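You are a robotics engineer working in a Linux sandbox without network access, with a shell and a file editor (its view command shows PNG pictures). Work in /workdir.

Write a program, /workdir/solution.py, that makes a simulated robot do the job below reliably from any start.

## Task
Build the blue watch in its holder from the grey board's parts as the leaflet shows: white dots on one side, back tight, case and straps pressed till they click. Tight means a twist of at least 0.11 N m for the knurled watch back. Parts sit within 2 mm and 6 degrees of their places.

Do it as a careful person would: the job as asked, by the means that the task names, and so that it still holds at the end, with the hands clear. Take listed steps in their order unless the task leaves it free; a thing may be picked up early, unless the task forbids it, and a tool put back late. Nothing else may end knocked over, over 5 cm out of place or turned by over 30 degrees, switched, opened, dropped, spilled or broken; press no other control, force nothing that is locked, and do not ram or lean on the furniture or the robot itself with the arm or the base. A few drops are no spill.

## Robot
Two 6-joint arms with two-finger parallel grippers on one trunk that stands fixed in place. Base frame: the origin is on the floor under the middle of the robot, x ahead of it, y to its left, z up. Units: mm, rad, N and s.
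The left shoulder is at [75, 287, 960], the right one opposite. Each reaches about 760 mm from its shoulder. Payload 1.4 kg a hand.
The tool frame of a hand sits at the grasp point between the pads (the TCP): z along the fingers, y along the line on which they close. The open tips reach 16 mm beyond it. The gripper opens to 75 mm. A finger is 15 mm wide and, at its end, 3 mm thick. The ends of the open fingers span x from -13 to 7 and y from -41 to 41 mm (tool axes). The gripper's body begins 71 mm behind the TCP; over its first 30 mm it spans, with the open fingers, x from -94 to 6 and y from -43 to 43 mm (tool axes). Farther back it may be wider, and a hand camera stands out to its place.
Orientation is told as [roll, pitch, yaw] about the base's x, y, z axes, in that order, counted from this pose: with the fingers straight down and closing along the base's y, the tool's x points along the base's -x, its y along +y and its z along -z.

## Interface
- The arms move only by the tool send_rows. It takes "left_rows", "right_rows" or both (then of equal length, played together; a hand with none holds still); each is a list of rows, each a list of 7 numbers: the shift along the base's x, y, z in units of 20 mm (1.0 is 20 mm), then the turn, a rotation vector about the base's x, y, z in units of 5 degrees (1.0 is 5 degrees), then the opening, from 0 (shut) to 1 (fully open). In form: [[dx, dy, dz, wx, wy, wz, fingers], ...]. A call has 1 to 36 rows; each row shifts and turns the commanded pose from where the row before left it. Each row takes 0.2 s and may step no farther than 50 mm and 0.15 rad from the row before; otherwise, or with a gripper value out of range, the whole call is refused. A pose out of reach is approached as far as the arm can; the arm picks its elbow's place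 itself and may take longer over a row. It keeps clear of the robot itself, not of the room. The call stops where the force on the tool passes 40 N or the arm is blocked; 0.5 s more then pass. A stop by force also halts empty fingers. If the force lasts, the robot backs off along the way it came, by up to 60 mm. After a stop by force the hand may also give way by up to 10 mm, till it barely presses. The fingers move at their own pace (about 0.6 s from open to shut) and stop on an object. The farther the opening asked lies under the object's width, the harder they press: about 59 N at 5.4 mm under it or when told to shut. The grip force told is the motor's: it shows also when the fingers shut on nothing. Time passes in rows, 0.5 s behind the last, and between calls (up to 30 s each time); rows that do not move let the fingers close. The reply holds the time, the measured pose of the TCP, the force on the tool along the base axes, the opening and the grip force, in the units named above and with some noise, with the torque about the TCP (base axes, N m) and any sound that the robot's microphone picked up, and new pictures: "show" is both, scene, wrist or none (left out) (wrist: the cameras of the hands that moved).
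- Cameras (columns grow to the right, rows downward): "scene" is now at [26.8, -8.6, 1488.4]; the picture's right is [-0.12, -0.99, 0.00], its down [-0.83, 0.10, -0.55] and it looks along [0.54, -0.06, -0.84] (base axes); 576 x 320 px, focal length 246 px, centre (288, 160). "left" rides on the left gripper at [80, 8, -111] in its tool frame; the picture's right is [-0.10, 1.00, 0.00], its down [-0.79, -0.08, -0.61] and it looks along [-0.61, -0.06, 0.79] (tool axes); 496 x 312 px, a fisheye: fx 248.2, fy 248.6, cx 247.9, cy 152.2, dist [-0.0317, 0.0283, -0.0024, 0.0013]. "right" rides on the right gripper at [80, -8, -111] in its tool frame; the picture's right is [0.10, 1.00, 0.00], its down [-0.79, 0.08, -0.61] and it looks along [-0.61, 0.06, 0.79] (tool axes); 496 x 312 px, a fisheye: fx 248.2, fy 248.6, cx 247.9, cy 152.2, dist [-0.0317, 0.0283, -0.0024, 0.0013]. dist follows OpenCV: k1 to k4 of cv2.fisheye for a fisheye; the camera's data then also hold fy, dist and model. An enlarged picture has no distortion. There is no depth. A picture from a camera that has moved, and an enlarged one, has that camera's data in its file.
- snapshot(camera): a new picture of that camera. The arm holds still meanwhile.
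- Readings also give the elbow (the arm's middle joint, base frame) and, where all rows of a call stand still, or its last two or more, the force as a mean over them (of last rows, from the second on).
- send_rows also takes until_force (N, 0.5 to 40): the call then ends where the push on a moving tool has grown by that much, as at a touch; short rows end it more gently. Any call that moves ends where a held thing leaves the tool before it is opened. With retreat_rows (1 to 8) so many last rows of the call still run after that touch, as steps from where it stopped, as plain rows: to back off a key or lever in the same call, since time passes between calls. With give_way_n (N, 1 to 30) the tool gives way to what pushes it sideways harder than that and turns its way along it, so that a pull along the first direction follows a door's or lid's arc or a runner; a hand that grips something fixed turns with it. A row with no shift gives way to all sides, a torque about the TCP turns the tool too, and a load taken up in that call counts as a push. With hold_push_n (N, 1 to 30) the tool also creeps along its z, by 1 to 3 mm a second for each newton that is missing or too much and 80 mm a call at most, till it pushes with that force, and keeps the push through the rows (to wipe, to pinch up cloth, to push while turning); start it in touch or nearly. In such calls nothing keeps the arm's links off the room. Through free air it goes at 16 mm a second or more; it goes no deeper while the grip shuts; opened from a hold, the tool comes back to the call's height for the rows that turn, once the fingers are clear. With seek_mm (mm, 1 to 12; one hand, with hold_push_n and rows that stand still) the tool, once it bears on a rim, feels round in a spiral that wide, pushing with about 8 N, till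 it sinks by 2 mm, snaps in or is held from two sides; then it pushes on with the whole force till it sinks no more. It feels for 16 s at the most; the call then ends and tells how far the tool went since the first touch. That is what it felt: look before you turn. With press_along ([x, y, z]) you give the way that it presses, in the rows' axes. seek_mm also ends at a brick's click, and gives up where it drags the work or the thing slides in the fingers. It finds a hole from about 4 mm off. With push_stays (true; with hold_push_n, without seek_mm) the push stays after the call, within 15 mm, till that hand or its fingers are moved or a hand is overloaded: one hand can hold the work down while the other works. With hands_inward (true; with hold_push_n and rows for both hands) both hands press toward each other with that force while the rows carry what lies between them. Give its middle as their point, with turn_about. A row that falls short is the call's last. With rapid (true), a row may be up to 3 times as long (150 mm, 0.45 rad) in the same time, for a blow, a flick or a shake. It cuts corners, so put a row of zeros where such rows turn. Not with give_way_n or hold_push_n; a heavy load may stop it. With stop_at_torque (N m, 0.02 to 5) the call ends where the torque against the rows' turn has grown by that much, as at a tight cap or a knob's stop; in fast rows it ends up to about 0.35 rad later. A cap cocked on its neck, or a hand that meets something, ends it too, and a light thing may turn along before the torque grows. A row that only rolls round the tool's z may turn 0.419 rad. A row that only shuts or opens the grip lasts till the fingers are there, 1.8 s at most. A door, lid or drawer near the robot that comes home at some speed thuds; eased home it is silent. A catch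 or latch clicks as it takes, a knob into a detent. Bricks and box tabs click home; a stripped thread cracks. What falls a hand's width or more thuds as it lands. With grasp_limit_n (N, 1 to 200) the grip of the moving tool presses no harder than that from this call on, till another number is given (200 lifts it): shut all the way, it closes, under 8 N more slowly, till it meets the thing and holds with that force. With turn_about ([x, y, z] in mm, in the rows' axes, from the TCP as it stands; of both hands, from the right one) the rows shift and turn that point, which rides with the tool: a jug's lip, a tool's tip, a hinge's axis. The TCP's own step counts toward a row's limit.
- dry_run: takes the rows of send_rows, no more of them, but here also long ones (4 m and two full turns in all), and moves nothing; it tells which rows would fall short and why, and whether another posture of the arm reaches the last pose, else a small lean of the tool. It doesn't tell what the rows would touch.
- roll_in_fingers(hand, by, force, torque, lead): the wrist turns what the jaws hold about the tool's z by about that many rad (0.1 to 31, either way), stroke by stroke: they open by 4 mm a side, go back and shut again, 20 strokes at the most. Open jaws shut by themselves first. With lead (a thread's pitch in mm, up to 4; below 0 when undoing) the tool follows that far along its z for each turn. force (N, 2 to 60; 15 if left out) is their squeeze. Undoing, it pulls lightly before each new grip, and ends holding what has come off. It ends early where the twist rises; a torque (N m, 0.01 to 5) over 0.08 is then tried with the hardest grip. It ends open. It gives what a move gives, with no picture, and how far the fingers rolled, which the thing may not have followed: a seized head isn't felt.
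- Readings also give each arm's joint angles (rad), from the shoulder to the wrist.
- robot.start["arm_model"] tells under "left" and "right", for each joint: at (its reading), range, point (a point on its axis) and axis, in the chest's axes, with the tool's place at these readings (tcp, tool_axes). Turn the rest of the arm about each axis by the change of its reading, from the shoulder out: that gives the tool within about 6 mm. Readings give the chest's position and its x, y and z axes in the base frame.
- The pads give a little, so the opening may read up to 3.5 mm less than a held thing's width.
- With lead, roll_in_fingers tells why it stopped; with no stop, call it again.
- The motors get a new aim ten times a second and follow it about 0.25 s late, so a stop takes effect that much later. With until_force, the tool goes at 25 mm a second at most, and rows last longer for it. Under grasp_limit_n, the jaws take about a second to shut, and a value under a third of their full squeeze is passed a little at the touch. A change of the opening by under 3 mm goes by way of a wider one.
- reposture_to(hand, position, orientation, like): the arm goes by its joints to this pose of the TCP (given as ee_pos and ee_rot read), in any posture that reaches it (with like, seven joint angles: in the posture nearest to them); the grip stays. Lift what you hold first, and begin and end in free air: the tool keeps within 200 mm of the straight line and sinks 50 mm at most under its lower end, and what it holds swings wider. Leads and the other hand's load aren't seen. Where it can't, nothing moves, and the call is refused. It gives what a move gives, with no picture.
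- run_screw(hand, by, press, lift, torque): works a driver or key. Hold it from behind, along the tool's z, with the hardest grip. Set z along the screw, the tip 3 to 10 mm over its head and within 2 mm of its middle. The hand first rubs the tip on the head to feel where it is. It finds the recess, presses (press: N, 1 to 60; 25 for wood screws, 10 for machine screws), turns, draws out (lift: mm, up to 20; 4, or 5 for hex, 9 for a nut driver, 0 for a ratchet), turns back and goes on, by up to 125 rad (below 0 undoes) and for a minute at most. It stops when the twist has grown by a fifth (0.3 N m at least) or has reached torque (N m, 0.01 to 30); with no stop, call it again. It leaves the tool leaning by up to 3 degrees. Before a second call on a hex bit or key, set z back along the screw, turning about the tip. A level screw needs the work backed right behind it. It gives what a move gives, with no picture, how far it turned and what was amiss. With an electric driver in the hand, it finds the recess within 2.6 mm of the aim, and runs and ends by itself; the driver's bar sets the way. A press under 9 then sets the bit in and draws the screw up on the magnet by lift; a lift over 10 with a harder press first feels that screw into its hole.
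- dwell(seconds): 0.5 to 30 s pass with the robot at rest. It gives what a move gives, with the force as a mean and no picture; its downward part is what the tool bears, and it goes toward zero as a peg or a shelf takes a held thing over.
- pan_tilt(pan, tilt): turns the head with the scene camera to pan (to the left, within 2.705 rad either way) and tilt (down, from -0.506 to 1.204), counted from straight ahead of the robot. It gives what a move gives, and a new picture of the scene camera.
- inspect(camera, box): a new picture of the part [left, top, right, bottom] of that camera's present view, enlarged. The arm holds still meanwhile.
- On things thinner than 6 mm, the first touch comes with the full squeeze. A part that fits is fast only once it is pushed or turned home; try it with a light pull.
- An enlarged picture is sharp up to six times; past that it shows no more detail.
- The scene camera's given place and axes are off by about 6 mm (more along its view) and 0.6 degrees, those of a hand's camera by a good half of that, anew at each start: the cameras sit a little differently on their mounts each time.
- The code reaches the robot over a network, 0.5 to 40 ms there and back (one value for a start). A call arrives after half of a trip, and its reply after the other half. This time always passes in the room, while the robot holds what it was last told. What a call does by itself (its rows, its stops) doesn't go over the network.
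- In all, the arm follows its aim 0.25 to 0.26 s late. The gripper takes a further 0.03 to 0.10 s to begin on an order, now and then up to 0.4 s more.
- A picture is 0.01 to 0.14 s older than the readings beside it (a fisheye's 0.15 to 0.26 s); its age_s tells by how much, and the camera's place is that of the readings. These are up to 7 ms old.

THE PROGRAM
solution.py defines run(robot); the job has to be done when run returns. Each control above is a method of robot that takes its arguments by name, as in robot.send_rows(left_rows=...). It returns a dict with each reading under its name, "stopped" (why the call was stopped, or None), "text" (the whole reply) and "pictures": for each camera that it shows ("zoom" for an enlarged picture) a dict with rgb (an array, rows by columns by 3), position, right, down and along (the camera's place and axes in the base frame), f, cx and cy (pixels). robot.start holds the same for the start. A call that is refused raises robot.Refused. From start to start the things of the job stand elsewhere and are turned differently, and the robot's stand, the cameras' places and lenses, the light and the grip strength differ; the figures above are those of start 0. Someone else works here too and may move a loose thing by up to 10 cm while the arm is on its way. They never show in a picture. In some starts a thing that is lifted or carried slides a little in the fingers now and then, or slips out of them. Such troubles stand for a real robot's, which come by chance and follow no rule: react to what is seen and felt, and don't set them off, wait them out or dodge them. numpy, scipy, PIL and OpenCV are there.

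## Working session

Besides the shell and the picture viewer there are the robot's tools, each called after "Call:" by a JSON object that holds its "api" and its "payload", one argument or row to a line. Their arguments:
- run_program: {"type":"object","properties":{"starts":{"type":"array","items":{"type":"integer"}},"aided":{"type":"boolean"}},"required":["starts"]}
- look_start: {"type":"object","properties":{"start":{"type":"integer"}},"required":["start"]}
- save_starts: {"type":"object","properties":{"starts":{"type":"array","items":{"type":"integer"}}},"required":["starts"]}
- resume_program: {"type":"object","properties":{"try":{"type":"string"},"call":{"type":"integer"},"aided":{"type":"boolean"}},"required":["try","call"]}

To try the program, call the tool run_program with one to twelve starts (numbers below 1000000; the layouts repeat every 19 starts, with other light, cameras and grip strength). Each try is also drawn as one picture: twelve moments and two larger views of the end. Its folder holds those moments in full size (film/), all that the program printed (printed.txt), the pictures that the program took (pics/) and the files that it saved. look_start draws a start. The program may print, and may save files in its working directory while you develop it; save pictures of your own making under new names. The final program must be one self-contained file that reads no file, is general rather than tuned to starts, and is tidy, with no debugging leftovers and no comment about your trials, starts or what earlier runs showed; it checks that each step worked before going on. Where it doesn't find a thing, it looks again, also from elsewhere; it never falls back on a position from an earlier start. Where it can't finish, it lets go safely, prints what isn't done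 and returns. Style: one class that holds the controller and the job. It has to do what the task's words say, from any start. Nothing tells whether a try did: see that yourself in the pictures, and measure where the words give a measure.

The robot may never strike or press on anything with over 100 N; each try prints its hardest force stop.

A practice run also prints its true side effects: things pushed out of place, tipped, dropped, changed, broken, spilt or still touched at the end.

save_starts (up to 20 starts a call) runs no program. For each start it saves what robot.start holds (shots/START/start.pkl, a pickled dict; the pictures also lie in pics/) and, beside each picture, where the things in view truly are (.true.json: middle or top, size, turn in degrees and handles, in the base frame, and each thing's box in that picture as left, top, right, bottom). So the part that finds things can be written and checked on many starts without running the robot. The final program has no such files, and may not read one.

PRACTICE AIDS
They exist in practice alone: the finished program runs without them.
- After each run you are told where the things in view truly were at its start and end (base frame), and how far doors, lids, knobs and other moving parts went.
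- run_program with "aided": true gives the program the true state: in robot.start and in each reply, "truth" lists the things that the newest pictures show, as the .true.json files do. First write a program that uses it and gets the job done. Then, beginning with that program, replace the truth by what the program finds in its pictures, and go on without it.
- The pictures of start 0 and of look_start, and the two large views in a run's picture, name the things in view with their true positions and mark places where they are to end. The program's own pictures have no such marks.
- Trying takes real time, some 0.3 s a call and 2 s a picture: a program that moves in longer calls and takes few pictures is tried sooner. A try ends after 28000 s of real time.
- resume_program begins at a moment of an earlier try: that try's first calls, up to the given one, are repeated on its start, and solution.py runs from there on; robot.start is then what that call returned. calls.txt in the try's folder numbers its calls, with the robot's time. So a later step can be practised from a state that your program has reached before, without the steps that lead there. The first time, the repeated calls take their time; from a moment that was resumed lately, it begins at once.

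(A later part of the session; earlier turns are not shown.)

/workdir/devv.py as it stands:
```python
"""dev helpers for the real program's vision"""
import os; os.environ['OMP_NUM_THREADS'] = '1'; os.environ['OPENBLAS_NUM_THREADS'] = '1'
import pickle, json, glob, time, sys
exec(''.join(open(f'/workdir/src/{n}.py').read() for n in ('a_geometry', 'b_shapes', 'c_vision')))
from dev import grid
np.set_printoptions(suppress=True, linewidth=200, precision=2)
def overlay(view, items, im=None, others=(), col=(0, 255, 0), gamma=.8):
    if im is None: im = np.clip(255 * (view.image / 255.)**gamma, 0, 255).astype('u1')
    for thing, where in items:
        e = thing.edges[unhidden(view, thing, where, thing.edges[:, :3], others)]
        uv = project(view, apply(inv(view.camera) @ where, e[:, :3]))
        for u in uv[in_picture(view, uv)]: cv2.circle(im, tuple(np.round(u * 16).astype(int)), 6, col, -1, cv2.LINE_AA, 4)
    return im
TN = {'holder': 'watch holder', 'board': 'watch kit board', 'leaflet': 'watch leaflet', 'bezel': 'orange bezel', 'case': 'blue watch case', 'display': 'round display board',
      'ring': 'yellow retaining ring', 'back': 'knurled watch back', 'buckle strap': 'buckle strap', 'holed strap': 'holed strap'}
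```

```bash
cd /workdir && cat src/a_geometry.py src/b_shapes.py
```

```text
"""Builds the blue watch in its holder.

The scene camera finds the things roughly. The right hand brings each part to a spot that both
arms reach, and the left hand puts it into the holder. All fine work is steered by fitting the
known outlines of holder, parts and fingers to enlarged pictures of the hand cameras.
Lengths are in mm. Poses are 4 x 4 matrices; a thing's frame sits in the middle of its underside.
"""
from types import SimpleNamespace

import cv2
import numpy as np
from numpy.linalg import inv, norm
from scipy.optimize import least_squares
from scipy.spatial.transform import Rotation


# ---------------------------------------------------------------------------------- geometry

def pose(place=(0, 0, 0), yaw=0.0, pitch=0.0, roll=0.0):
    """A pose from a place and angles in degrees."""
    matrix = np.eye(4)
    matrix[:3, :3] = Rotation.from_euler('xyz', [roll, pitch, yaw], degrees=True).as_matrix()
    matrix[:3, 3] = place
    return matrix


def from_twist(twist):
    matrix = np.eye(4)
    matrix[:3, :3] = Rotation.from_rotvec(twist[3:]).as_matrix()
    matrix[:3, 3] = twist[:3]
    return matrix


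def difference(goal, start):
    """The shift and the rotation vector, in base axes, that lead from one pose to another."""
    turn = Rotation.from_matrix(goal[:3, :3] @ start[:3, :3].T).as_rotvec()
    return np.r_[goal[:3, 3] - start[:3, 3], turn]


def apply(matrix, points):
    return points @ np.swapaxes(matrix[..., :3, :3], -1, -2) + matrix[..., None, :3, 3]


def raised(matrix, height):
    return pose((0, 0, height)) @ matrix


def yaw_of(matrix):
    return np.degrees(np.arctan2(matrix[1, 0], matrix[0, 0]))


def tilt_of(matrix):
    return np.degrees(np.arccos(np.clip(matrix[2, 2], -1, 1)))


def levelled(matrix):
    return pose(matrix[:3, 3], yaw_of(matrix))


def flattened(matrix):
    return pose((*matrix[:2, 3], 0), yaw_of(matrix))


def lattice(*axes):
    return np.stack(np.meshgrid(*axes, indexing='ij'), -1).reshape(-1, len(axes)).astype(float)


def spread(reach, step):
    """Evenly spaced values from -reach to reach, zero among them."""
    count = int(round(reach / step))
    return np.arange(-count, count + 1) * step


# -------------------------------------------------------------------------------- kinematics

DOWN = pose(pitch=180)                      # the tool with its fingers straight down
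ARM_BASE = {'left': np.array([60.0, 300, 960]), 'right': np.array([60.0, -300, 960])}
SHOULDER, UPPER_ARM, FOREARM, ELBOW_BEND, WRIST = 20.0, 264.0, 252.2, 0.241, 74.0
WRIST_TO_TCP = np.array([44.0, 0, 166.4])
WRIST_LIMITS = np.array([1.536, 1.536, 2.059])

NO_ERROR = np.zeros(6)                      # how an arm stands off its readings: a shift, and offsets of the wrist joints


def forward(hand, q, error=NO_ERROR):
    """The tool's pose for the joints (azimuth, shoulder, elbow, wrist pitch, roll and yaw)."""
    q = q + np.r_[0, 0, 0, error[3:]]
    pitch, forearm = q[1] + q[2] + q[3] - np.pi, q[1] + q[2] - ELBOW_BEND
    out = SHOULDER + UPPER_ARM * np.sin(q[1]) + FOREARM * np.sin(forearm) - WRIST * np.sin(pitch)
    up = UPPER_ARM * np.cos(q[1]) + FOREARM * np.cos(forearm) - WRIST * np.cos(pitch)
    wrist = from_twist(np.r_[out, 0, up, Rotation.from_euler('YXZ', [pitch, q[4], q[5]]).as_rotvec()])
    return pose(ARM_BASE[hand] + error[:3], np.degrees(q[0])) @ wrist @ DOWN @ pose(WRIST_TO_TCP)


def inverse(hand, tools, error=NO_ERROR, reserve=0.0):
    """The joints for one or many tool poses, and by how much the arm could stretch farther.

    The joints leave the arm at least a reserve to stretch, even if they then fall short.
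    """
    axes = tools[..., :3, :3]
    x, y, z = np.moveaxis(tools[..., :3, 3] - axes @ WRIST_TO_TCP - ARM_BASE[hand] - error[:3], -1, 0)
    azimuth = np.arctan2(y, x)
    cos, sin = np.cos(azimuth)[..., None], np.sin(azimuth)[..., None]
    axes = axes @ DOWN[:3, :3]
    ahead, across = cos * axes[..., 0, :] + sin * axes[..., 1, :], cos * axes[..., 1, :] - sin * axes[..., 0, :]
    pitch = np.arctan2(ahead[..., 2], axes[..., 2, 2])
    roll, yaw = -np.arcsin(across[..., 2]), np.arctan2(across[..., 0], across[..., 1])
    out, up = np.hypot(x, y) - SHOULDER + WRIST * np.sin(pitch), z + WRIST * np.cos(pitch)
    spare = UPPER_ARM + FOREARM - np.hypot(out, up)
    span = UPPER_ARM + FOREARM - np.maximum(spare, reserve)
    bend = np.arccos(np.clip((span ** 2 - UPPER_ARM ** 2 - FOREARM ** 2) / (2 * UPPER_ARM * FOREARM), -1, 1))
    shoulder = np.arctan2(out, up) - np.arctan2(FOREARM * np.sin(bend), UPPER_ARM + FOREARM * np.cos(bend))
    elbow = bend + ELBOW_BEND
    q = np.stack([azimuth, shoulder, elbow, pitch + np.pi - shoulder - elbow, roll, yaw], -1)
    return q - np.r_[0, 0, 0, error[3:]], spare


# ------------------------------------------------------------------------------------ shapes

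def box(x, y, z, edges='tbv', colour=None):
    """A block over three ranges. Its edges that show: t(op), b(ottom), v(ertical)."""
    low, high = np.sort(np.array([x, y, z], float), 1).T
    return SimpleNamespace(radius=None, low=low, high=high, edges=edges, colour=colour)


def tube(radius, z, bore=0.0, at=(0, 0), edges='tbi', colour=None):
    """An upright cylinder. Its circles that show: t(op), b(ottom), i and j (the bore's top and bottom)."""
    at = np.array(at, float)
    return SimpleNamespace(radius=radius, bore=bore, at=at, low=np.r_[at - radius, z[0]],
                           high=np.r_[at + radius, z[1]], edges=edges, colour=colour)


def distance(solids, points):
    """How far points lie outside a group of solids; below zero inside."""
    nearest = np.full(points.shape[:-1], np.inf)
    for solid in solids:
        gaps = np.maximum(solid.low - points, points - solid.high)
        if solid.radius:
            gaps[..., 0] = norm(points[..., :2] - solid.at, axis=-1) - solid.radius
            gaps[..., 1] = solid.bore - solid.radius - gaps[..., 0] if solid.bore else -np.inf
        nearest = np.minimum(nearest, norm(np.maximum(gaps, 0), axis=-1) + np.minimum(gaps.max(-1), 0))
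    return nearest


def shadowed(solids, eye, points, margin):
    """Which points the solids, grown by a margin, hide from the eye."""
    rays = eye - points + 1e-9
    hidden = np.zeros(len(points), bool)
    for solid in solids:
        if solid.high[2] - solid.low[2] < 0.3:
            continue
        a, b = (solid.low - margin - points) / rays, (solid.high + margin - points) / rays
        enter, leave = np.maximum(np.minimum(a, b).max(1), 0), np.minimum(np.maximum(a, b).min(1), 1)
        hit = leave > enter
        if solid.radius:
            start, way = points[:, :2] - solid.at, rays[:, :2]
            closest = np.clip(-(start * way).sum(1) / (way * way).sum(1), enter, leave)
            r0, r1, r2 = (norm(start + t[:, None] * way, axis=1) for t in (closest, enter, leave))
            hit &= (r0 < solid.radius + margin) & (np.maximum(r1, r2) > solid.bore - margin)
        hidden |= hit
    return hidden


def along_lines(lines, step):
    """Points along pairs of ends, each followed by its direction."""
    rows = [np.zeros((0, 6))]
    for a, b in np.array(lines, float):
        count = max(1, int(norm(b - a) / step))
        share = (np.arange(count)[:, None] + 0.5) / count
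        rows.append(np.c_[a + share * (b - a), np.tile((b - a) / norm(b - a), (count, 1))])
    return np.vstack(rows)


def edge_points(solid, step):
    (x0, y0, z0), (x1, y1, z1) = solid.low, solid.high
    if solid.radius:
        circles = dict(t=(solid.radius, z1), b=(solid.radius, z0), i=(solid.bore, z1), j=(solid.bore, z0))
        rows = [np.zeros((0, 6))]
        for r, z in (circles[edge] for edge in solid.edges if circles[edge][0]):
            a = np.linspace(0, 2 * np.pi, max(16, int(2 * np.pi * r / step)), endpoint=False)
            rows.append(np.c_[solid.at + r * np.c_[np.cos(a), np.sin(a)], a * 0 + z, -np.sin(a), np.cos(a), a * 0])
        return np.vstack(rows)
    corners = [(x0, y0), (x1, y0), (x1, y1), (x0, y1)]
    lines = []
    for a, b in zip(corners, corners[1:] + corners[:1]):
        kinds = dict(t=(a + (z1,), b + (z1,)), b=(a + (z0,), b + (z0,)), v=(a + (z0,), a + (z1,)))
        lines += [kinds[edge] for edge in solid.edges]
    return along_lines(lines, step)


def thinned(rows, count):
    return rows[np.unique(np.linspace(0, len(rows) - 1, count).astype(int))] if len(rows) else rows


def shape(colour, solids, step=1.0, marks=(), contrast=0.5, turns=True):
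    """A rigid thing with the points at which it shows edges and colours.

    Each of its paints is a weight, a colour and points. Its own colour counts for it on its top
    faces and, by the given contrast, against it on the ground around it. Marks tell its ends apart.
    Sure is the score at which it cannot be mistaken; a pale thing is mistaken more easily.
    """
    low, high = np.min([s.low for s in solids], 0), np.max([s.high for s in solids], 0)
    border = 0.1 * (high - low)[:2].min()
    spots = lattice(*(np.linspace(a - 2 * border, b + 2 * border, 67) for a, b in zip(low[:2], high[:2])), [0])
    gap, coloured = np.full(len(spots), np.inf), np.zeros(len(spots), bool)
    for solid in sorted(solids, key=lambda s: s.high[2]):
        outside = distance([solid], np.c_[spots[:, :2], np.full(len(spots), solid.high[2])])
        coloured[outside <= 0], spots[outside <= 0, 2] = solid.colour is None, solid.high[2]
        gap = np.minimum(gap, outside)
    around = (gap > border) & (gap < 2 * border)
    paints = [(1.0, colour, thinned(spots[coloured], 61)), (-contrast, colour, thinned(spots[around], 41))]
    paints += [(weight, name, np.array([place], float)) for weight, name, place in marks]
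    return SimpleNamespace(solids=solids, edges=np.vstack([edge_points(s, step) for s in solids]), paints=paints,
                           low=low, high=high, size=(high - low)[:2].max(), turns=turns, sure=1.65 if colour == 'pale' else 1.35)


def strap(length, extras, marks):
    """A strap's frame sits in its slot, and it runs along -y."""
    return shape('blue', [box((-9.95, 9.95), (-5.85, 6.05), (0, 4.4)), box((-9.34, 9.34), (-length, -6.6), (0, 3), 't'),
                          box((-5.22, 5.22), (-2.2, 2.2), (4.4, 4.41), 't', 'other')] + extras, marks=marks)


def knurled_back(z, colour=None):
    return [tube(18, (z, z + 2.4), edges='', colour=colour), tube(20.68, (z + 2.56, z + 6.09), edges='tb', colour=colour),
            tube(19.52, (z + 6.09, z + 7), edges='t', colour=colour), tube(12.95, (z + 7, z + 7.01), edges='t', colour=colour)]


ENDS = (-1, 1)
CORNERS = [(x, y) for x in ENDS for y in ENDS]
HOLES = np.arange(7) * 7 - 85.95
CASE = [tube(20.17, (4.19, 11.86), 18.57), tube(19.4, (0, 4.19), 18.57, edges=''),
        tube(18.57, (0, 1.32), 13.09, edges='i'), tube(13.09, (0, 1.22), edges='', colour='other'),
        tube(2.01, (9.54, 9.56), at=(0, -22.62), edges='t', colour='other'),
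        *(box((-9.92, 9.92), (19.3 * y, 25.39 * y), (5.23, 9.54)) for y in ENDS),
        *(box((-7.95, 7.95), (25.39 * y, 35.38 * y), (4.45, 5.97)) for y in ENDS),
        *(box((-4.6, 4.6), (30.56 * y, 33.58 * y), (5.97, 10.43), 't', 'other') for y in ENDS)]
SHAPES = {
    'holder': shape('pale', [
        box((-34.63, 34.63), (-124, 124), (-1.7, 10.3), 't'), tube(27.03, (10.3, 13.44), edges='t'),
        tube(4.94, (10.3, 10.4), 3.56, (-22.1, -60.25), 'ti', 'other'),
        *(tube(2.93, (13.44, 15.7), at=(17.21 * x, 17.21 * y), edges='b') for x, y in CORNERS),
        *(tube(1.75, (15.7, 17.03), at=(17.21 * x, 17.21 * y), edges='t') for x, y in CORNERS),
        *(tube(1.6, (13.44, 24.2), at=(11.9 * x, 22.7 * y), edges='') for x, y in CORNERS),
        *(box((-5.98, 5.98), (23.5 * y, 35.38 * y), (10.3, 19.17), 'tv') for y in ENDS),
        *(box((-5.43, 5.43), (40 * y, 119.4 * y), (10.3, 21.2)) for y in ENDS)], 1.5,
        [(0.1, 'dark', (-22.1 + 3 * x, -60.25 + 3 * y, 10.3)) for x, y in CORNERS]),
    'board': shape('pale', [
        box((-95, 95), (-125, 125), (0, 6), 't'), box((-93, -84), (28, 123), (6, 6.1), 't'),
        tube(12.5, (6, 14), at=(55.7, 0), edges='tb', colour='other')], 2.5, [(0.3, 'black', (55.7, 0, 14))]),
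    'leaflet': shape('pale', [box((0, 325), (-210, 210), (-1, 0), 't')], 8.0),
    'bezel': shape('orange', [tube(21.02, (0.2, 4.94), 19.67), tube(19.67, (0, 0.7), 15.43, edges='i'),
                              tube(15.43, (0, 0.6), edges='', colour='other')], turns=False),
    'case': shape('blue', CASE, marks=[(0.15, 'pale', (0, -22.62, 9.6)), (-0.15, 'pale', (0, 22.62, 9.6))]),
    'display': shape('pale', [
        tube(17.52, (2.3, 3.3), edges='t'), tube(16, (0, 2.3), edges=''),
        box((-5.46, 7.92), (-13.09, 7.42), (3.3, 7.89), 't'), box((-6.36, 8.58), (7.42, 13.71), (3.3, 7.89), 't', 'other'),
        tube(3.8, (3.3, 7.69), at=(-10.77, -0.95), edges='t', colour='other'),
        *(tube(0.9, (3.3, 3.32), at=pad, edges='t', colour='other') for pad in ((-13, 5.66), (-7.67, 7.32)))],
        marks=[(0.1, 'amber', (x, 10.5, 7.9)) for x in (-3, 1, 5)], contrast=0.0),
    'ring': shape('yellow', [tube(17.54, (0, 4.25), 15.93, edges='tbij')], turns=False),
    'back': shape('pale', knurled_back(0), contrast=0.0, turns=False),
    'closed case': shape('blue', CASE + knurled_back(9.56, 'other')),
    'buckle strap': strap(61.53, [tube(1.95, (3, 3.02), at=(0, -10.07), edges='t', colour='other'),
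                                  box((-11.02, 11.02), (-74.26, -61.53), (0, 3.05), 't', 'other')],
                          [(0.15, 'pale', (0, -10.07, 3)), (-0.3, 'blue', (0, -70, 3))]),
    'holed strap': strap(99.64, [tube(1.21, (3, 3.02), at=(0, y), edges='t', colour='other') for y in HOLES],
                         [(0.08, 'dark', (0, y, 3)) for y in HOLES] + [(0.2, 'dark', (0, 0, 4.4))]),
}

# One finger's outline as its camera sees it, and three sections through the finger, in tool axes
# with y counted from the pad.
FINGER_OUTLINE = np.array([(7, 15.8, -31.2), (6.8, 7.66, -11.3), (6.7, 2.97, 15.2), (6.5, 1.75, 16.6),
                           (6, 0, 16), (-4.8, 0, 15.85), (-26.8, 0, -11)])
FINGER_SECTIONS = np.array([[(x, y, z) for x in (back, 6.5) for y in (0, thickness)]
                            for back, thickness, z in ((-4.8, 3, 16), (-27, 7.7, -11), (-76, 32, -71))])


def on_fingers(points, width):
    """Points of one finger, mirrored onto both at this opening."""
    points = points + (0, width / 2, 0)
    return np.stack([points * (1, -1, 1), points])
```

```bash
cd /workdir && cat src/c_vision.py; cat s.sh f.sh res.sh
```

```text
# ------------------------------------------------------------------------------------ vision

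def ramp(value, low, high):
    return np.clip((value - low) / (high - low), 0, 1)


def camera_pose(picture):
    matrix = np.eye(4)
    matrix[:3, :3] = Rotation.from_matrix(np.c_[picture['right'], picture['down'], picture['along']]).as_matrix()
    matrix[:3, 3] = picture['position']
    return matrix


def make_view(picture, camera, gloom):
    """An enlarged picture with the pose of its camera. Gloom is the brightness under which colours fade."""
    image = picture['rgb'].astype(np.float32)
    return SimpleNamespace(image=image, smooth=cv2.GaussianBlur(image, (0, 0), 0.7), camera=camera, f=picture['f'],
                           centre=np.array([picture['cx'], picture['cy']]) - 0.5,
                           clear=np.ones(image.shape[:2], np.uint8), gloom=gloom, maps={})


def project(view, points):
    """The pixels of points that are given in the camera's frame."""
    return view.centre + view.f * points[..., :2] / np.maximum(points[..., 2:], 1)


def pixels_per_mm(view, where):
    return view.f / norm(where[:3, 3] - view.camera[:3, 3])


def at_height(view, where, height):
    """The level pose at a height that a camera sees in the same place as a given one."""
    ray = where[:3, 3] - view.camera[:3, 3]
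    return pose(ray * (height - where[2, 3]) / ray[2]) @ levelled(where)


def colour_map(image, colour, gloom):
    """How well each pixel shows a colour, from 0 to 1."""
    r, g, b = cv2.split(image)
    top, bottom = np.maximum(np.maximum(r, g), b), np.minimum(np.minimum(r, g), b)
    if colour == 'blue':
        return ramp((b - r) / (b + r + gloom), 0.15, 0.35)
    if colour == 'orange':
        lit = ramp((r - g) / (r + g + 15), 0.18, 0.26) * ramp(r - g, 40, 70)
        return np.maximum(lit, ramp((r - g) / (r + g + gloom), 0.3, 0.38))
    if colour == 'yellow':
        depth, hue = (g - b) / (g + b + gloom), g / (r + 1)
        faint = ramp(depth, 0.1, 0.22) * ramp(hue, 0.68, 0.76) * ramp(g, 40, 80)
        return np.maximum(faint, ramp(depth, 0.42, 0.55) * ramp(hue, 0.5, 0.6))
    if colour == 'amber':
        return ramp((r - b) / (r + b + gloom), 0.2, 0.4) * ramp(g / (r + 1), 0.5, 0.6)
    if colour == 'pale':
        return ramp(bottom / (top + 1), 0.45, 0.6) * ramp(top / gloom, 3.3, 5.3)
    if colour == 'black':
        return 1 - ramp(top, 40, 70)
    return ramp(1 - top / (cv2.dilate(top, np.ones((7, 7))) + 1), 0.05, 0.3)


def feature_map(view, kind, blur):
    """A colour map, or for 'edges' each pixel's edge direction as a vector of twice its angle."""
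    blur = max(0.7, round(blur * 2) / 2)
    if (kind, blur) not in view.maps:
        if kind == 'edges':
            image = cv2.GaussianBlur(view.image, (0, 0), blur) * (blur / 8)
            gx, gy = cv2.Sobel(image, -1, 1, 0), cv2.Sobel(image, -1, 0, 1)
            xx, xy, yy = (gx * gx).sum(2), (gx * gy).sum(2), (gy * gy).sum(2)
            found = np.dstack([xx - yy, 2 * xy]) * (view.clear / (xx + yy + 0.6 * view.gloom))[..., None]
        else:
            found = cv2.GaussianBlur(colour_map(view.smooth, kind, view.gloom) * view.clear, (0, 0), blur)
        view.maps[kind, blur] = found
    return view.maps[kind, blur]


def unhidden(view, thing, where, points, others):
    """Which of a thing's points neither it nor the other things hide."""
    seen = ~shadowed(thing.solids, (inv(where) @ view.camera)[:3, 3], points, -0.08)
    for other, place in others:
        seen &= ~shadowed(other.solids, (inv(place) @ view.camera)[:3, 3], apply(inv(place) @ where, points), 0.3)
    return seen


def in_picture(view, pixels):
    height, width = view.clear.shape
    column, row = np.round(pixels).astype(int).T
    inside = (column > 4) & (column < width - 5) & (row > 4) & (row < height - 5)
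    return inside & (view.clear[np.clip(row, 0, height - 1), np.clip(column, 0, width - 1)] > 0)


def edge_pixels(view, to_camera, edges):
    """The pixels of edge points and the edges' normals there."""
    pixels = project(view, apply(to_camera, edges[:, :3]))
    way = project(view, apply(to_camera, edges[:, :3] + 0.1 * edges[:, 3:])) - pixels
    return pixels, way[:, ::-1] * (-1, 1) / (norm(way, axis=1, keepdims=True) + 1e-9)


def scan(view, thing, where, shifts, grain, others=()):
    """Scores a thing at a pose under many shifts: up to 1 for its edges and 1 for its colours.

    Under small shifts only the points in the picture count, otherwise all that face the camera.
    """
    to_camera = inv(view.camera) @ where
    moves = (shifts @ view.camera[:3, :3]).T.astype(np.float32)
    blur = 0.4 * grain * pixels_per_mm(view, where)

    def counted(points):
        seen = unhidden(view, thing, where, points, others)
        return seen & in_picture(view, project(view, apply(to_camera, points))) if shifts.max() < 16 else seen

    def sample(kind, points):
        x, y, z = apply(to_camera, points).T.astype(np.float32)[:, :, None] + moves[:, None]
        z = np.float32(view.f) / np.maximum(z, 1)
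        column, row = view.centre.astype(np.float32)
        return cv2.remap(feature_map(view, kind, blur), x * z + column, y * z + row, cv2.INTER_LINEAR)

    scores = np.zeros(len(shifts))
    edges = thing.edges[counted(thing.edges[:, :3])]
    edges = edges if len(shifts) == 1 else thinned(edges, 200 if len(shifts) < 3000 else 100)
    if len(edges) > 15:
        x, y = edge_pixels(view, to_camera, edges)[1].T.astype(np.float32)
        found = sample('edges', edges[:, :3])
        scores += ((x * x - y * y) @ found[..., 0] + 2 * x * y @ found[..., 1]) / len(edges)
    for weight, colour, points in thing.paints:
        points = points[counted(points)]
        if weight and len(points):
            scores += weight * sample(colour, points).mean(0)
    return scores


def nearest_edges(view, pixels, normals, window):
    """How far along each normal the likeliest edge lies, and a weight for its strength."""
    steps = np.arange(-window - 2.0, window + 3)
    profile = 0
    for aside in (-1.5, 0, 1.5):
        at = (pixels + aside * normals[:, ::-1] * (1, -1))[:, None] + steps[:, None] * normals[:, None]
        profile += cv2.remap(view.smooth, at.astype(np.float32), None, cv2.INTER_LINEAR, borderMode=cv2.BORDER_REPLICATE)
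    slope = norm(profile[:, 2:] - profile[:, :-2], axis=2) / 3
    before, peak, after, steps = slope[:, :-2], slope[:, 1:-1], slope[:, 2:], steps[2:-2]
    weight = ((peak >= before) & (peak > after) & (peak > 4)) * peak / (peak + 15)
    best = np.arange(len(pixels)), (weight * np.exp(-0.5 * (steps / (0.8 * window)) ** 2)).argmax(1)
    fraction = 0.5 * (before - after)[best] / np.minimum((before - 2 * peak + after)[best], -1e-6)
    return steps[best[1]] + np.clip(fraction, -0.5, 0.5), weight[best]


def edge_misses(view, where, edges, window):
    """A row for each edge point in the picture: how its pixel moves with the pose, its miss, strength and scale."""
    to_camera, window = inv(view.camera) @ where, max(2, int(window * pixels_per_mm(view, where)))
    pixels, normals = edge_pixels(view, to_camera, edges)
    seen = in_picture(view, pixels)
    if seen.sum() < 15:
        return np.zeros((0, 9))
    points, pixels, normals = edges[seen, :3], pixels[seen], normals[seen]
    slopes = np.stack([((project(view, apply(to_camera, points + step)) - pixels) * normals).sum(1) * 100
                       for step in np.eye(3) / 100], 1)
    miss, strength = nearest_edges(view, pixels, normals, window)
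    return np.c_[slopes, np.cross(points, slopes), miss, strength, np.full(len(miss), max(0.35 * window, 0.7))]


def fit(views, thing, where, doubt, others, windows):
    """Moves a pose onto the pictures' edges. Doubt is how far it may be off: 3 lengths, 3 angles in degrees."""
    prior = np.diag(1 / (np.array(doubt) * ([1] * 3 + [np.pi / 180] * 3)) ** 2)
    total = np.zeros(6)
    for window in windows:
        visible = [thing.edges[unhidden(view, thing, where, thing.edges[:, :3], others)] for view in views]
        for _ in range(2):
            rows = np.vstack([edge_misses(view, where, edges, window) for view, edges in zip(views, visible)])
            slopes, (miss, strength, scale), change = rows[:, :6], rows[:, 6:].T, np.zeros(6)
            for _ in range(6):
                weights = 0.5 * strength / (1 + ((miss - slopes @ change) / scale) ** 2) ** 2
                change = np.linalg.solve(slopes.T * weights @ slopes + prior, slopes.T * weights @ miss - prior @ total)
            where, total = where @ from_twist(change), total + change
    return where


def agreement(views, thing, where, others=()):
    return np.mean([scan(view, thing, where, np.zeros((1, 3)), 0.5, others)[0] for view in views])


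def better(*findings):
    return max(findings, key=lambda finding: finding[1])


def search(views, thing, guesses, reach, doubt, others=(), tries=3, window=1.5):
    """The best pose within reach of the guesses, which differ in turn or height, and its score.

    Window is how far from its place in a guess an edge is looked for.
    """
    reach = np.broadcast_to(reach, 2)
    grain = max(np.sqrt(reach.prod()) / 80, min(reach.min() / 20, thing.size / 25), 0.5 / pixels_per_mm(views[0], guesses[0]), 0.4)
    shifts = lattice(spread(reach[0], grain), spread(reach[1], grain), [0])
    if reach.min() > 40:
        nearby = SimpleNamespace(solids=[], edges=thing.edges[:0],
                                 paints=[(1, thing.paints[0][1], lattice(spread(18, 6), spread(18, 6), [4]))])
        shifts = shifts[scan(views[0], nearby, guesses[0], shifts, grain) > 0.03]
        if len(shifts) < 2:
            return guesses[0], 0.0
    scores = np.array([sum(scan(view, thing, guess, shifts, grain, others) for view in views) for guess in guesses])
    best = guesses[0], 0.0
    for _ in range(tries):
        index, shift = np.unravel_index(scores.argmax(), scores.shape)
        where = pose(shifts[shift]) @ guesses[index]
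        alike = [norm(guess[:3, :3] - where[:3, :3]) < 0.8 and abs(guess[2, 3] - where[2, 3]) < 1.9 for guess in guesses]
        scores[np.ix_(alike, norm(shifts - shifts[shift], axis=1) < thing.size / 8)] = -np.inf
        where = fit(views, thing, where, doubt, others, [w for w in (2.5 * grain, 1.5 * grain, grain) if w > 1.5])
        where = fit(views, thing, where, doubt, others, [w for w in (1.5, 1.0, 0.6, 0.4, 0.3) if w <= window])
        best = better(best, (where, agreement(views, thing, where, others)))
    return best


def joined(view, things):
    """The edges that some things show in a picture, as one thing in the frame of the first."""
    rows = []
    for thing, where in things:
        others = [other for other in things if other[0] is not thing]
        edges, frame = thing.edges[unhidden(view, thing, where, thing.edges[:, :3], others)], inv(things[0][1]) @ where
        rows.append(np.c_[apply(frame, edges[:, :3]), edges[:, 3:] @ frame[:3, :3].T])
    return SimpleNamespace(solids=[], edges=np.vstack(rows), paints=[], size=things[0][0].size)


def finger_shift(view, tool, width):
    """By how much, in tool axes, the camera sits off its assumed place, and the share of outline found."""
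    edges = np.vstack([along_lines(list(zip(line, line[1:])), 1.0) for line in on_fingers(FINGER_OUTLINE, width)])
    fingers = SimpleNamespace(solids=[], edges=edges, paints=[])
    shifts = lattice(*[spread(10.5, 0.75)] * 3) @ tool[:3, :3].T
    where = pose(shifts[scan(view, fingers, tool, shifts, 1.0).argmax()]) @ tool
    where = fit([view], fingers, where, (3, 3, 3, 0.01, 0.01, 0.01), (), (1.0, 0.6, 0.4, 0.4))
    return (inv(where) @ tool)[:3, 3], agreement([view], fingers, where)


def mask(view, where, points):
    """Leaves out of a picture what some points of a thing enclose."""
    pixels = project(view, apply(inv(view.camera) @ where, points.reshape(-1, 3)))
    cv2.fillConvexPoly(view.clear, cv2.convexHull(np.clip(np.round(pixels), -9999, 9999).astype(np.int32)), 0)


def mask_fingers(view, tool, width):
    for sections in on_fingers(FINGER_SECTIONS, width):
        mask(view, tool, sections[:2])
        mask(view, tool, sections[1:])
    view.clear = cv2.erode(view.clear, np.ones((7, 7), np.uint8))

#!/bin/bash
# s.sh run [from-regex] [n lines] : compact log
grep -vE 'search|shot|plan |  fingers|errors|^calibrate|^survey|moved in|TRUTH|settle|  seen|^mount' runs/$1/dev.txt | awk -v p="${2:-.}" '$0~p{f=1} f' | head -${3:-60} | sed -E 's/ +/ /g; s/stopped: //; s/\[ /[/g' | cut -c1-${4:-190}
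#!/bin/bash
# f.sh run from-regex n : full log
awk -v p="$2" '$0~p{f=1} f' runs/$1/dev.txt | grep -vE "${4:-xxxx}" | head -${3:-40} | sed -E 's/ +/ /g; s/stopped: //; s/\[ /[/g' | cut -c1-190
#!/bin/bash
# res.sh NNN : examine results by part
for p in "${@:2}"; do echo "== $p"; for d in runs/$1_start*; do awk -v p="^examine $p" -v d=${d#runs/$1_start} '/^(examine|drop_in|nudge|press|screw)/{ if ($1!="examine" && index($0,q)) s=s" "substr($1,1,2); f=($0~p)} BEGIN{q=substr(p,10)} f&&/RESULT/{ sub(/ +RESULT /,""); sub(/true.*\], /,"t:"); sub(/true None/,""); gsub(/ +/," "); gsub(/\[ /,"["); s=s" "substr($0,1,1) substr($0,index($0,"["))} END{if(s) print d":"s}' $d/dev.txt; done; done | cut -c1-400
```

```bash
cd /workdir && ./f.sh 042_start27 '^drop_in case' 60 'fingers|plan' ; ls runs/042_start27
```

```text
drop_in case @call 163 t=318.9 real 531
 [26] search holder n=3 r=15 score 2.25 [466.41 201.4 781.3 ] rpy[-0.1 0.1 0.2] moved [0.68 1.79 -0.4 ] 1.0s
 [26] search case n=1 r=2.5 score 1.83 [464.38 198.37 813.03] rpy[0.2 0. -0.1] moved [-0.09 0.26 -0.14] 0.1s
 seen [-1.35 -1.24 16.18 0.2 0.04 -0.19] case [0. 0. 0.] rpy[0. 0. 0.]
 settle True in 12: miss [-0.73 0.16 0.02 -0.41 0.39 0.07] F -0.1
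 [27] search holder n=1 r=5 score 2.25 [465.92 199.2 781.69] rpy[-0.5 -0.7 0.1] moved [0.19 -0.41 -0.01] 1.7s
 [27] search case n=1 r=2.5 score 1.81 [466.53 199.72 803.95] rpy[0.9 0.3 0.1] moved [-0.02 0.03 0.03] 0.3s
 seen [0.81 0.11 7.1 0.92 0.35 -0.04] case [0. 0. 0.] rpy[0. 0. 0.]
 settle True in 2: miss [-0.15 0.06 -0.7 -0.87 -0.24 -0.76] F 0.0
 [28] search holder n=1 r=5 score 2.25 [465.52 199.45 781.47] rpy[-0. -0.1 0.1] moved [-0.2 -0.16 -0.23] 2.4s
 [28] search case n=1 r=2.5 score 1.80 [466.06 199.63 803.74] rpy[0.8 0.3 0.9] moved [-0.03 -0.09 -0.14] 0.5s
 seen [0.34 0.02 6.89 0.76 0.31 0.75] case [0. 0. 0.] rpy[0. 0. 0.]
 release [466.06 199.63 803.74] rpy[0.8 0.3 0.9] F 0.0
 moved in release [-0.1 0.1 0. 0. 0.1 0.2]
examine case @call 185 t=342.1 real 561
 [29] search holder n=3 r=12 score 1.88 [463.98 199.57 781.62] rpy[0.5 1.6 0.3] moved [-1.74 -0.04 -0.08] 0.9s
 seen case [0. 0. 0.] rpy[0. 0. 0.]
 [30] search holder n=3 r=12 score 2.24 [466.51 197.49 781.38] rpy[-0.2 -1.1 -0.3] moved [0.78 -2.12 -0.32] 2.7s
 seen case [0. 0. 0.] rpy[0. 0. 0.]
 [29, 30] search case n=2 r=1.5 score 1.88 [465.36 199.42 798. ] rpy[-0. -0.2 0.1] moved [-0.37 -0.2 -0.55] 0.7s
 [29, 30] search case n=27 r=8 score 1.88 [465.36 199.41 798. ] rpy[-0. -0.3 0.1] moved [-0.37 -0.2 -3.85] 9.4s
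 RESULT True [-0.4 -0.2 1.2 -0. -0.2 -0. ] true (199, [460.0, 210.0, 804.0], -90.0, 0)
press case 1.7 28.0 @call 199 t=360.5 real 590
 [31] search holder n=3 r=12 score 2.22 [466.45 200.94 780.89] rpy[-0.3 -0.3 0.3] moved [0.73 1.33 -0.81] 2.7s
 seen case [-0.37 -0.19 0. ] rpy[0. 0. -0.]
 settle True in 4: miss [-1.37 0.63 -4.01 -0.49 0.18 0.29] F -0.2
 [32] search holder n=1 r=5 score 2.23 [465.82 198.96 781.91] rpy[-0.1 -0.5 0.1] moved [0.1 -0.65 0.21] 2.1s
 seen case [-0.37 -0.19 0. ] rpy[0. 0. -0.]
 call 222 send_rows t=387.4 None {'heard': 'snap'} [1.1, 0.6, 6.3]
 clicked True F [1.1, 0.6, 6.3] tip [5.89 2.54 2.49] rpy[-0.9 2. -91. ]
examine case @call 223 t=389.0 real 619
 [33] search holder n=3 r=12 score 1.81 [462.72 200.5 779.89] rpy[0.7 2.2 0.4] moved [-3.01 0.89 -1.81] 1.3s
 seen case [-0.37 -0.19 0. ] rpy[0. 0. -0.]
 [34] search holder n=3 r=12 score 2.16 [466.95 196.56 780.53] rpy[-0.8 0.3 -0.3] moved [1.22 -3.05 -1.17] 0.5s
 seen case [-0.37 -0.19 0. ] rpy[0. 0. -0.]
 [33, 34] search case n=2 r=1.5 score 1.83 [465.94 200.27 796.96] rpy[0.1 -0.4 -0.4] moved [0.58 0.85 -1.59] 0.2s
 RESULT True [0.6 0.9 0.1 0.1 -0.4 -0.5] true (237, [460.0, 211.0, 803.0], -90.0, 0)
 TRUTH {'holder': (237, [460.0, 210.0, 793.0], -90.0, 0), 'bezel': (237, [460.0, 211.0, 798.0], 149.0, 0), 'case': (237, [460.0, 211.0, 803.0], -90.0, 0)}
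mount display @call 237 t=407.3 real 636
take right display @call 242 t=419.5 real 645
 [35] search display n=49 r=25 score 2.13 [559.62 -160.41 786.47] rpy[-0.3 -0.4 -0.1] moved [-2.98 -2.18 -7.54] 5.3s
 [36] search display n=9 r=8 score 2.14 [562.72 -160.48 793.38] rpy[-0.2 -0.1 -0.4] moved [0.11 -2.25 -0.63] 1.3s
 settle True in 5: miss [1.14 0.15 1.39 1.04 -0.48 0.04] F -0.2
 settle True in 4: miss [-0.01 0.42 0.71 0.96 0.28 0.28] F 0.2
 held [-1.18 0. 17.62] rpy[171. -0.1 89.6] w 33.6 49.8 tool [559.63 -163.45 848.8 ] rpy[-0.2 8.9 -90.7] true (262, [552.0, -149.0, 843.0], -90.0, 1)
put_down @call 262 t=452.0 real 680
 [37] search display n=1 r=2.5 score 1.98 [396.97 99.52 809.52] rpy[0.2 0.1 30.3] moved [0.06 -0.13 1.33] 0.5s
 release [396.98 100.51 778.01] rpy[0.2 0.2 30.3] F 0.6
 moved in release [-1. 0.7 0.7 0.2 0.3 0.1]
 [38] search display n=1 r=15 score 2.07 [395.52 99.41 780.03] rpy[-0.1 -0. 31. ] moved [-1.47 -1.09 0.03] 0.1s
 bearings [21.58 -14.3 -8.02]
take left display @call 280 t=485.6 real 708
 [39] search display n=49 r=25 score 2.05 [393.47 97.35 782.44] rpy[-0.5 -1.1 30.4] moved [-2.05 -2.06 2.41] 5.6s
 [40] search display n=9 r=8 score 2.05 [394.17 99.43 779.9 ] rpy[-0.4 -1.1 30.6] moved [-1.35 0.01 -0.13] 2.0s
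 settle True in 1: miss [0.68 -0.58 -1.24 -0.7 -0.43 0.25] F 1.3
 settle True in 1: miss [0.37 0.2 -0.39 -0.53 -0.06 0.13] F 2.3
 held [1.11 0. 17.53] rpy[179.7 -0.4 89.9] w 33.5 49.8 tool [392.78 96.59 861.52] rpy[0.4 0.4 -59.3] true (294, [389.0, 109.0, 845.0], -58.0, 1)
 OFFSET [-0.82 0.23]
drop_in display @call 294 t=511.2 real 735
 [41] search holder n=3 r=15 score 2.22 [466.06 201.06 781.24] rpy[-0.6 -0.6 0.2] moved [0.33 1.45 -0.46] 1.3s
calls.txt
dev.txt
film
film.png
joints.txt
pics
printed.txt
solution.py
v
```

```bash
cd /workdir && ./res.sh 042 case; ./res.sh 041 case; cat vz.py
```

```text
== case
1: dr T[-0.4 -0.9 1.2 0.2 -0.3 0.1] t:-90.0, 0) pr T[0. 0.5 0. 0.2 -0.2 0. ] t:-90.0, 0)
20: dr T[0.1 -0.5 1.3 0.2 -0.1 -0.7] t:-91.0, 0) pr T[-0.5 0.6 0.1 0.2 -0.2 0.7] t:-90.0, 0)
22: dr T[-0.3 0.4 1.4 0.1 -0.3 -0.5] t:-90.0, 0) pr T[-0. 0. 0.1 -0.1 -0.3 -0. ] t:-90.0, 0)
23: dr T[0.2 -0.1 1.2 0. -0.2 0. ] t:-90.0, 0) pr T[-0.4 0.3 0. -0. -0.2 -0. ] t:-90.0, 0)
24: dr T[-0.2 -0.1 1.3 0.2 -0.3 -0.2] t:-90.0, 0) pr T[-0.1 0.3 0.1 0.2 -0.4 -0.1] t:-90.0, 0)
26: dr T[-0. -0.2 1.1 0.2 -0. -0.2] t:-90.0, 0) pr T[-0.2 -0.1 -0.1 0.3 -0. 0.1] t:-90.0, 0)
27: dr T[-0.4 -0.2 1.2 -0. -0.2 -0. ] t:-90.0, 0) pr T[0.6 0.9 0.1 0.1 -0.4 -0.5] t:-90.0, 0)
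30: dr T[0.1 -0.5 1.2 0.2 -0.3 -0.2] t:-90.0, 0) pr T[-0.3 1. -0.1 0.1 -0.2 0.9] t:-89.0, 0)
32: dr T[0. 0.3 1.2 0.2 -0.1 0. ] t:-90.0, 0) pr T[-0.1 0.3 -0. 0.2 -0.2 -0.6] t:-91.0, 0)
33: dr T[-0.1 -0.2 1.2 0.1 -0.1 -0.3] t:-90.0, 0) pr T[0.1 0.4 0. 0.2 -0.2 -0. ] t:-90.0, 0)
36: dr T[-0.1 -0.3 1.2 0.1 -0.2 -0.4] t:-90.0, 0) pr T[0.3 -0. -0. 0.2 -0.2 0.1] t:-90.0, 0)
37: dr T[-0.3 0.2 1.2 0. -0.2 -0.3] t:-90.0, 0) pr T[-0. 0.2 -0. 0.1 -0.2 0.2] t:-90.0, 0)
== case
0: dr T[0.1 -0.3 1.1 0.3 0. -0. ] t:-90.0, 0) pr T[-0.4 0.3 -0.1 0.3 0. 0. ] t:-90.0, 0)
10: dr T[-0. -0.4 1.2 0.2 -0. 0.4] t:-90.0, 0) pr T[-0. 0.3 0.2 0.2 -0.3 -0.3] t:-90.0, 0)
14: dr T[-0.3 -0. 1.2 0.2 -0.1 0. ] t:-90.0, 0) pr T[0.1 0.4 -0.1 0.2 -0.1 -0. ] t:-90.0, 0)
15: dr T[0.1 -0.1 1.2 0.1 -0.1 0. ] t:-90.0, 0) pr T[-0.4 0.4 0. 0.1 -0.2 -0. ] t:-90.0, 0)
16: dr T[-0.1 -0.3 1.1 0.4 -0.3 -0.6] t:-90.0, 0) pr T[0.3 -0.1 -0.1 0.2 -0.2 0.3] t:-90.0, 0)
17: dr T[-0. -0.2 1.2 0.1 -0.1 -0. ] t:-90.0, 0) pr T[-0.3 0.4 0. 0.2 -0.2 0.1] t:-90.0, 0)
2: dr T[-0.1 0.3 1.2 0.2 -0.2 0.8] t:-89.0, 0) pr T[-0. -0. -0. 0.2 -0.2 -0.3] t:-90.0, 0)
4: dr T[-0.4 0.2 1.2 0.2 -0.2 0.1] t:-90.0, 0) pr T[0.1 0.1 0. 0.2 -0.3 0.2] t:-90.0, 0)
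5: dr T[-0.1 -0.2 1.2 0.2 -0.1 0. ] t:-90.0, 0) pr T[-0.3 0.5 -0. 0.2 -0.1 0.1] t:-90.0, 0)
8: dr T[-0.2 0. 1.1 0.2 -0.2 0.6] t:-90.0, 0) pr T[0.2 -0.2 -0.1 0.3 -0.1 -0. ] t:-90.0, 0)
9: dr T[-0.2 0. 1.3 0.2 -0.1 0.1] t:-90.0, 0) pr T[0. 0.4 -0. 0.1 -0.1 -0.1] t:-90.0, 0)
"""usage: vz.py run n [x0 y0 x1 y1 scale] : raw (gamma) and overlay side by side"""
from devv import *
def load(run, n):
    d = pickle.load(open(f'/workdir/runs/{run}/v/{n:03}.pkl', 'rb'))
    v = make_view(dict(rgb=d['image'], f=d['f'], cx=d['centre'][0] + .5, cy=d['centre'][1] + .5), d['rec'][-1]['camera'], 5 if d['image'].shape[0] == 496 else 15); v.clear = d['clear']
    return v, d['rec']
def big(view, items, box, sc, gamma=.55, others=()):
    x0, y0, x1, y1 = box
    im = np.clip(255 * (view.image / 255.)**gamma, 0, 255).astype('u1')[y0:y1, x0:x1]
    im = cv2.resize(im, None, fx=sc, fy=sc, interpolation=cv2.INTER_CUBIC)
    for k, (thing, where) in enumerate(items):
        e = thing.edges[unhidden(view, thing, where, thing.edges[:, :3], [o for j, o in enumerate(items) if j != k] + list(others))]
        uv = project(view, apply(inv(view.camera) @ where, e[:, :3]))
        for u in uv[in_picture(view, uv)]: cv2.circle(im, tuple(np.round(((u - (x0, y0) + .5) * sc - .5) * 16).astype(int)), 10, [(0, 255, 0), (255, 0, 255), (0, 255, 255), (255, 255, 0)][k % 4], -1, cv2.LINE_AA, 4)
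    return im
if __name__ == '__main__':
    run, n = sys.argv[1], int(sys.argv[2]); a = sys.argv[3:]
    v, rec = load(run, n)
    box = [int(x) for x in a[:4]] if a else [0, 0, v.image.shape[1], v.image.shape[0]]; sc = float(a[4]) if a else 1.4
    last = {r['name']: (SHAPES[r['name']], v.camera @ inv(r['camera']) @ r['where']) for r in rec}
    cv2.imwrite('/tmp/m.png', np.hstack([big(v, [], box, sc), big(v, list(last.values()), box, sc)])[:, :, ::-1])
```

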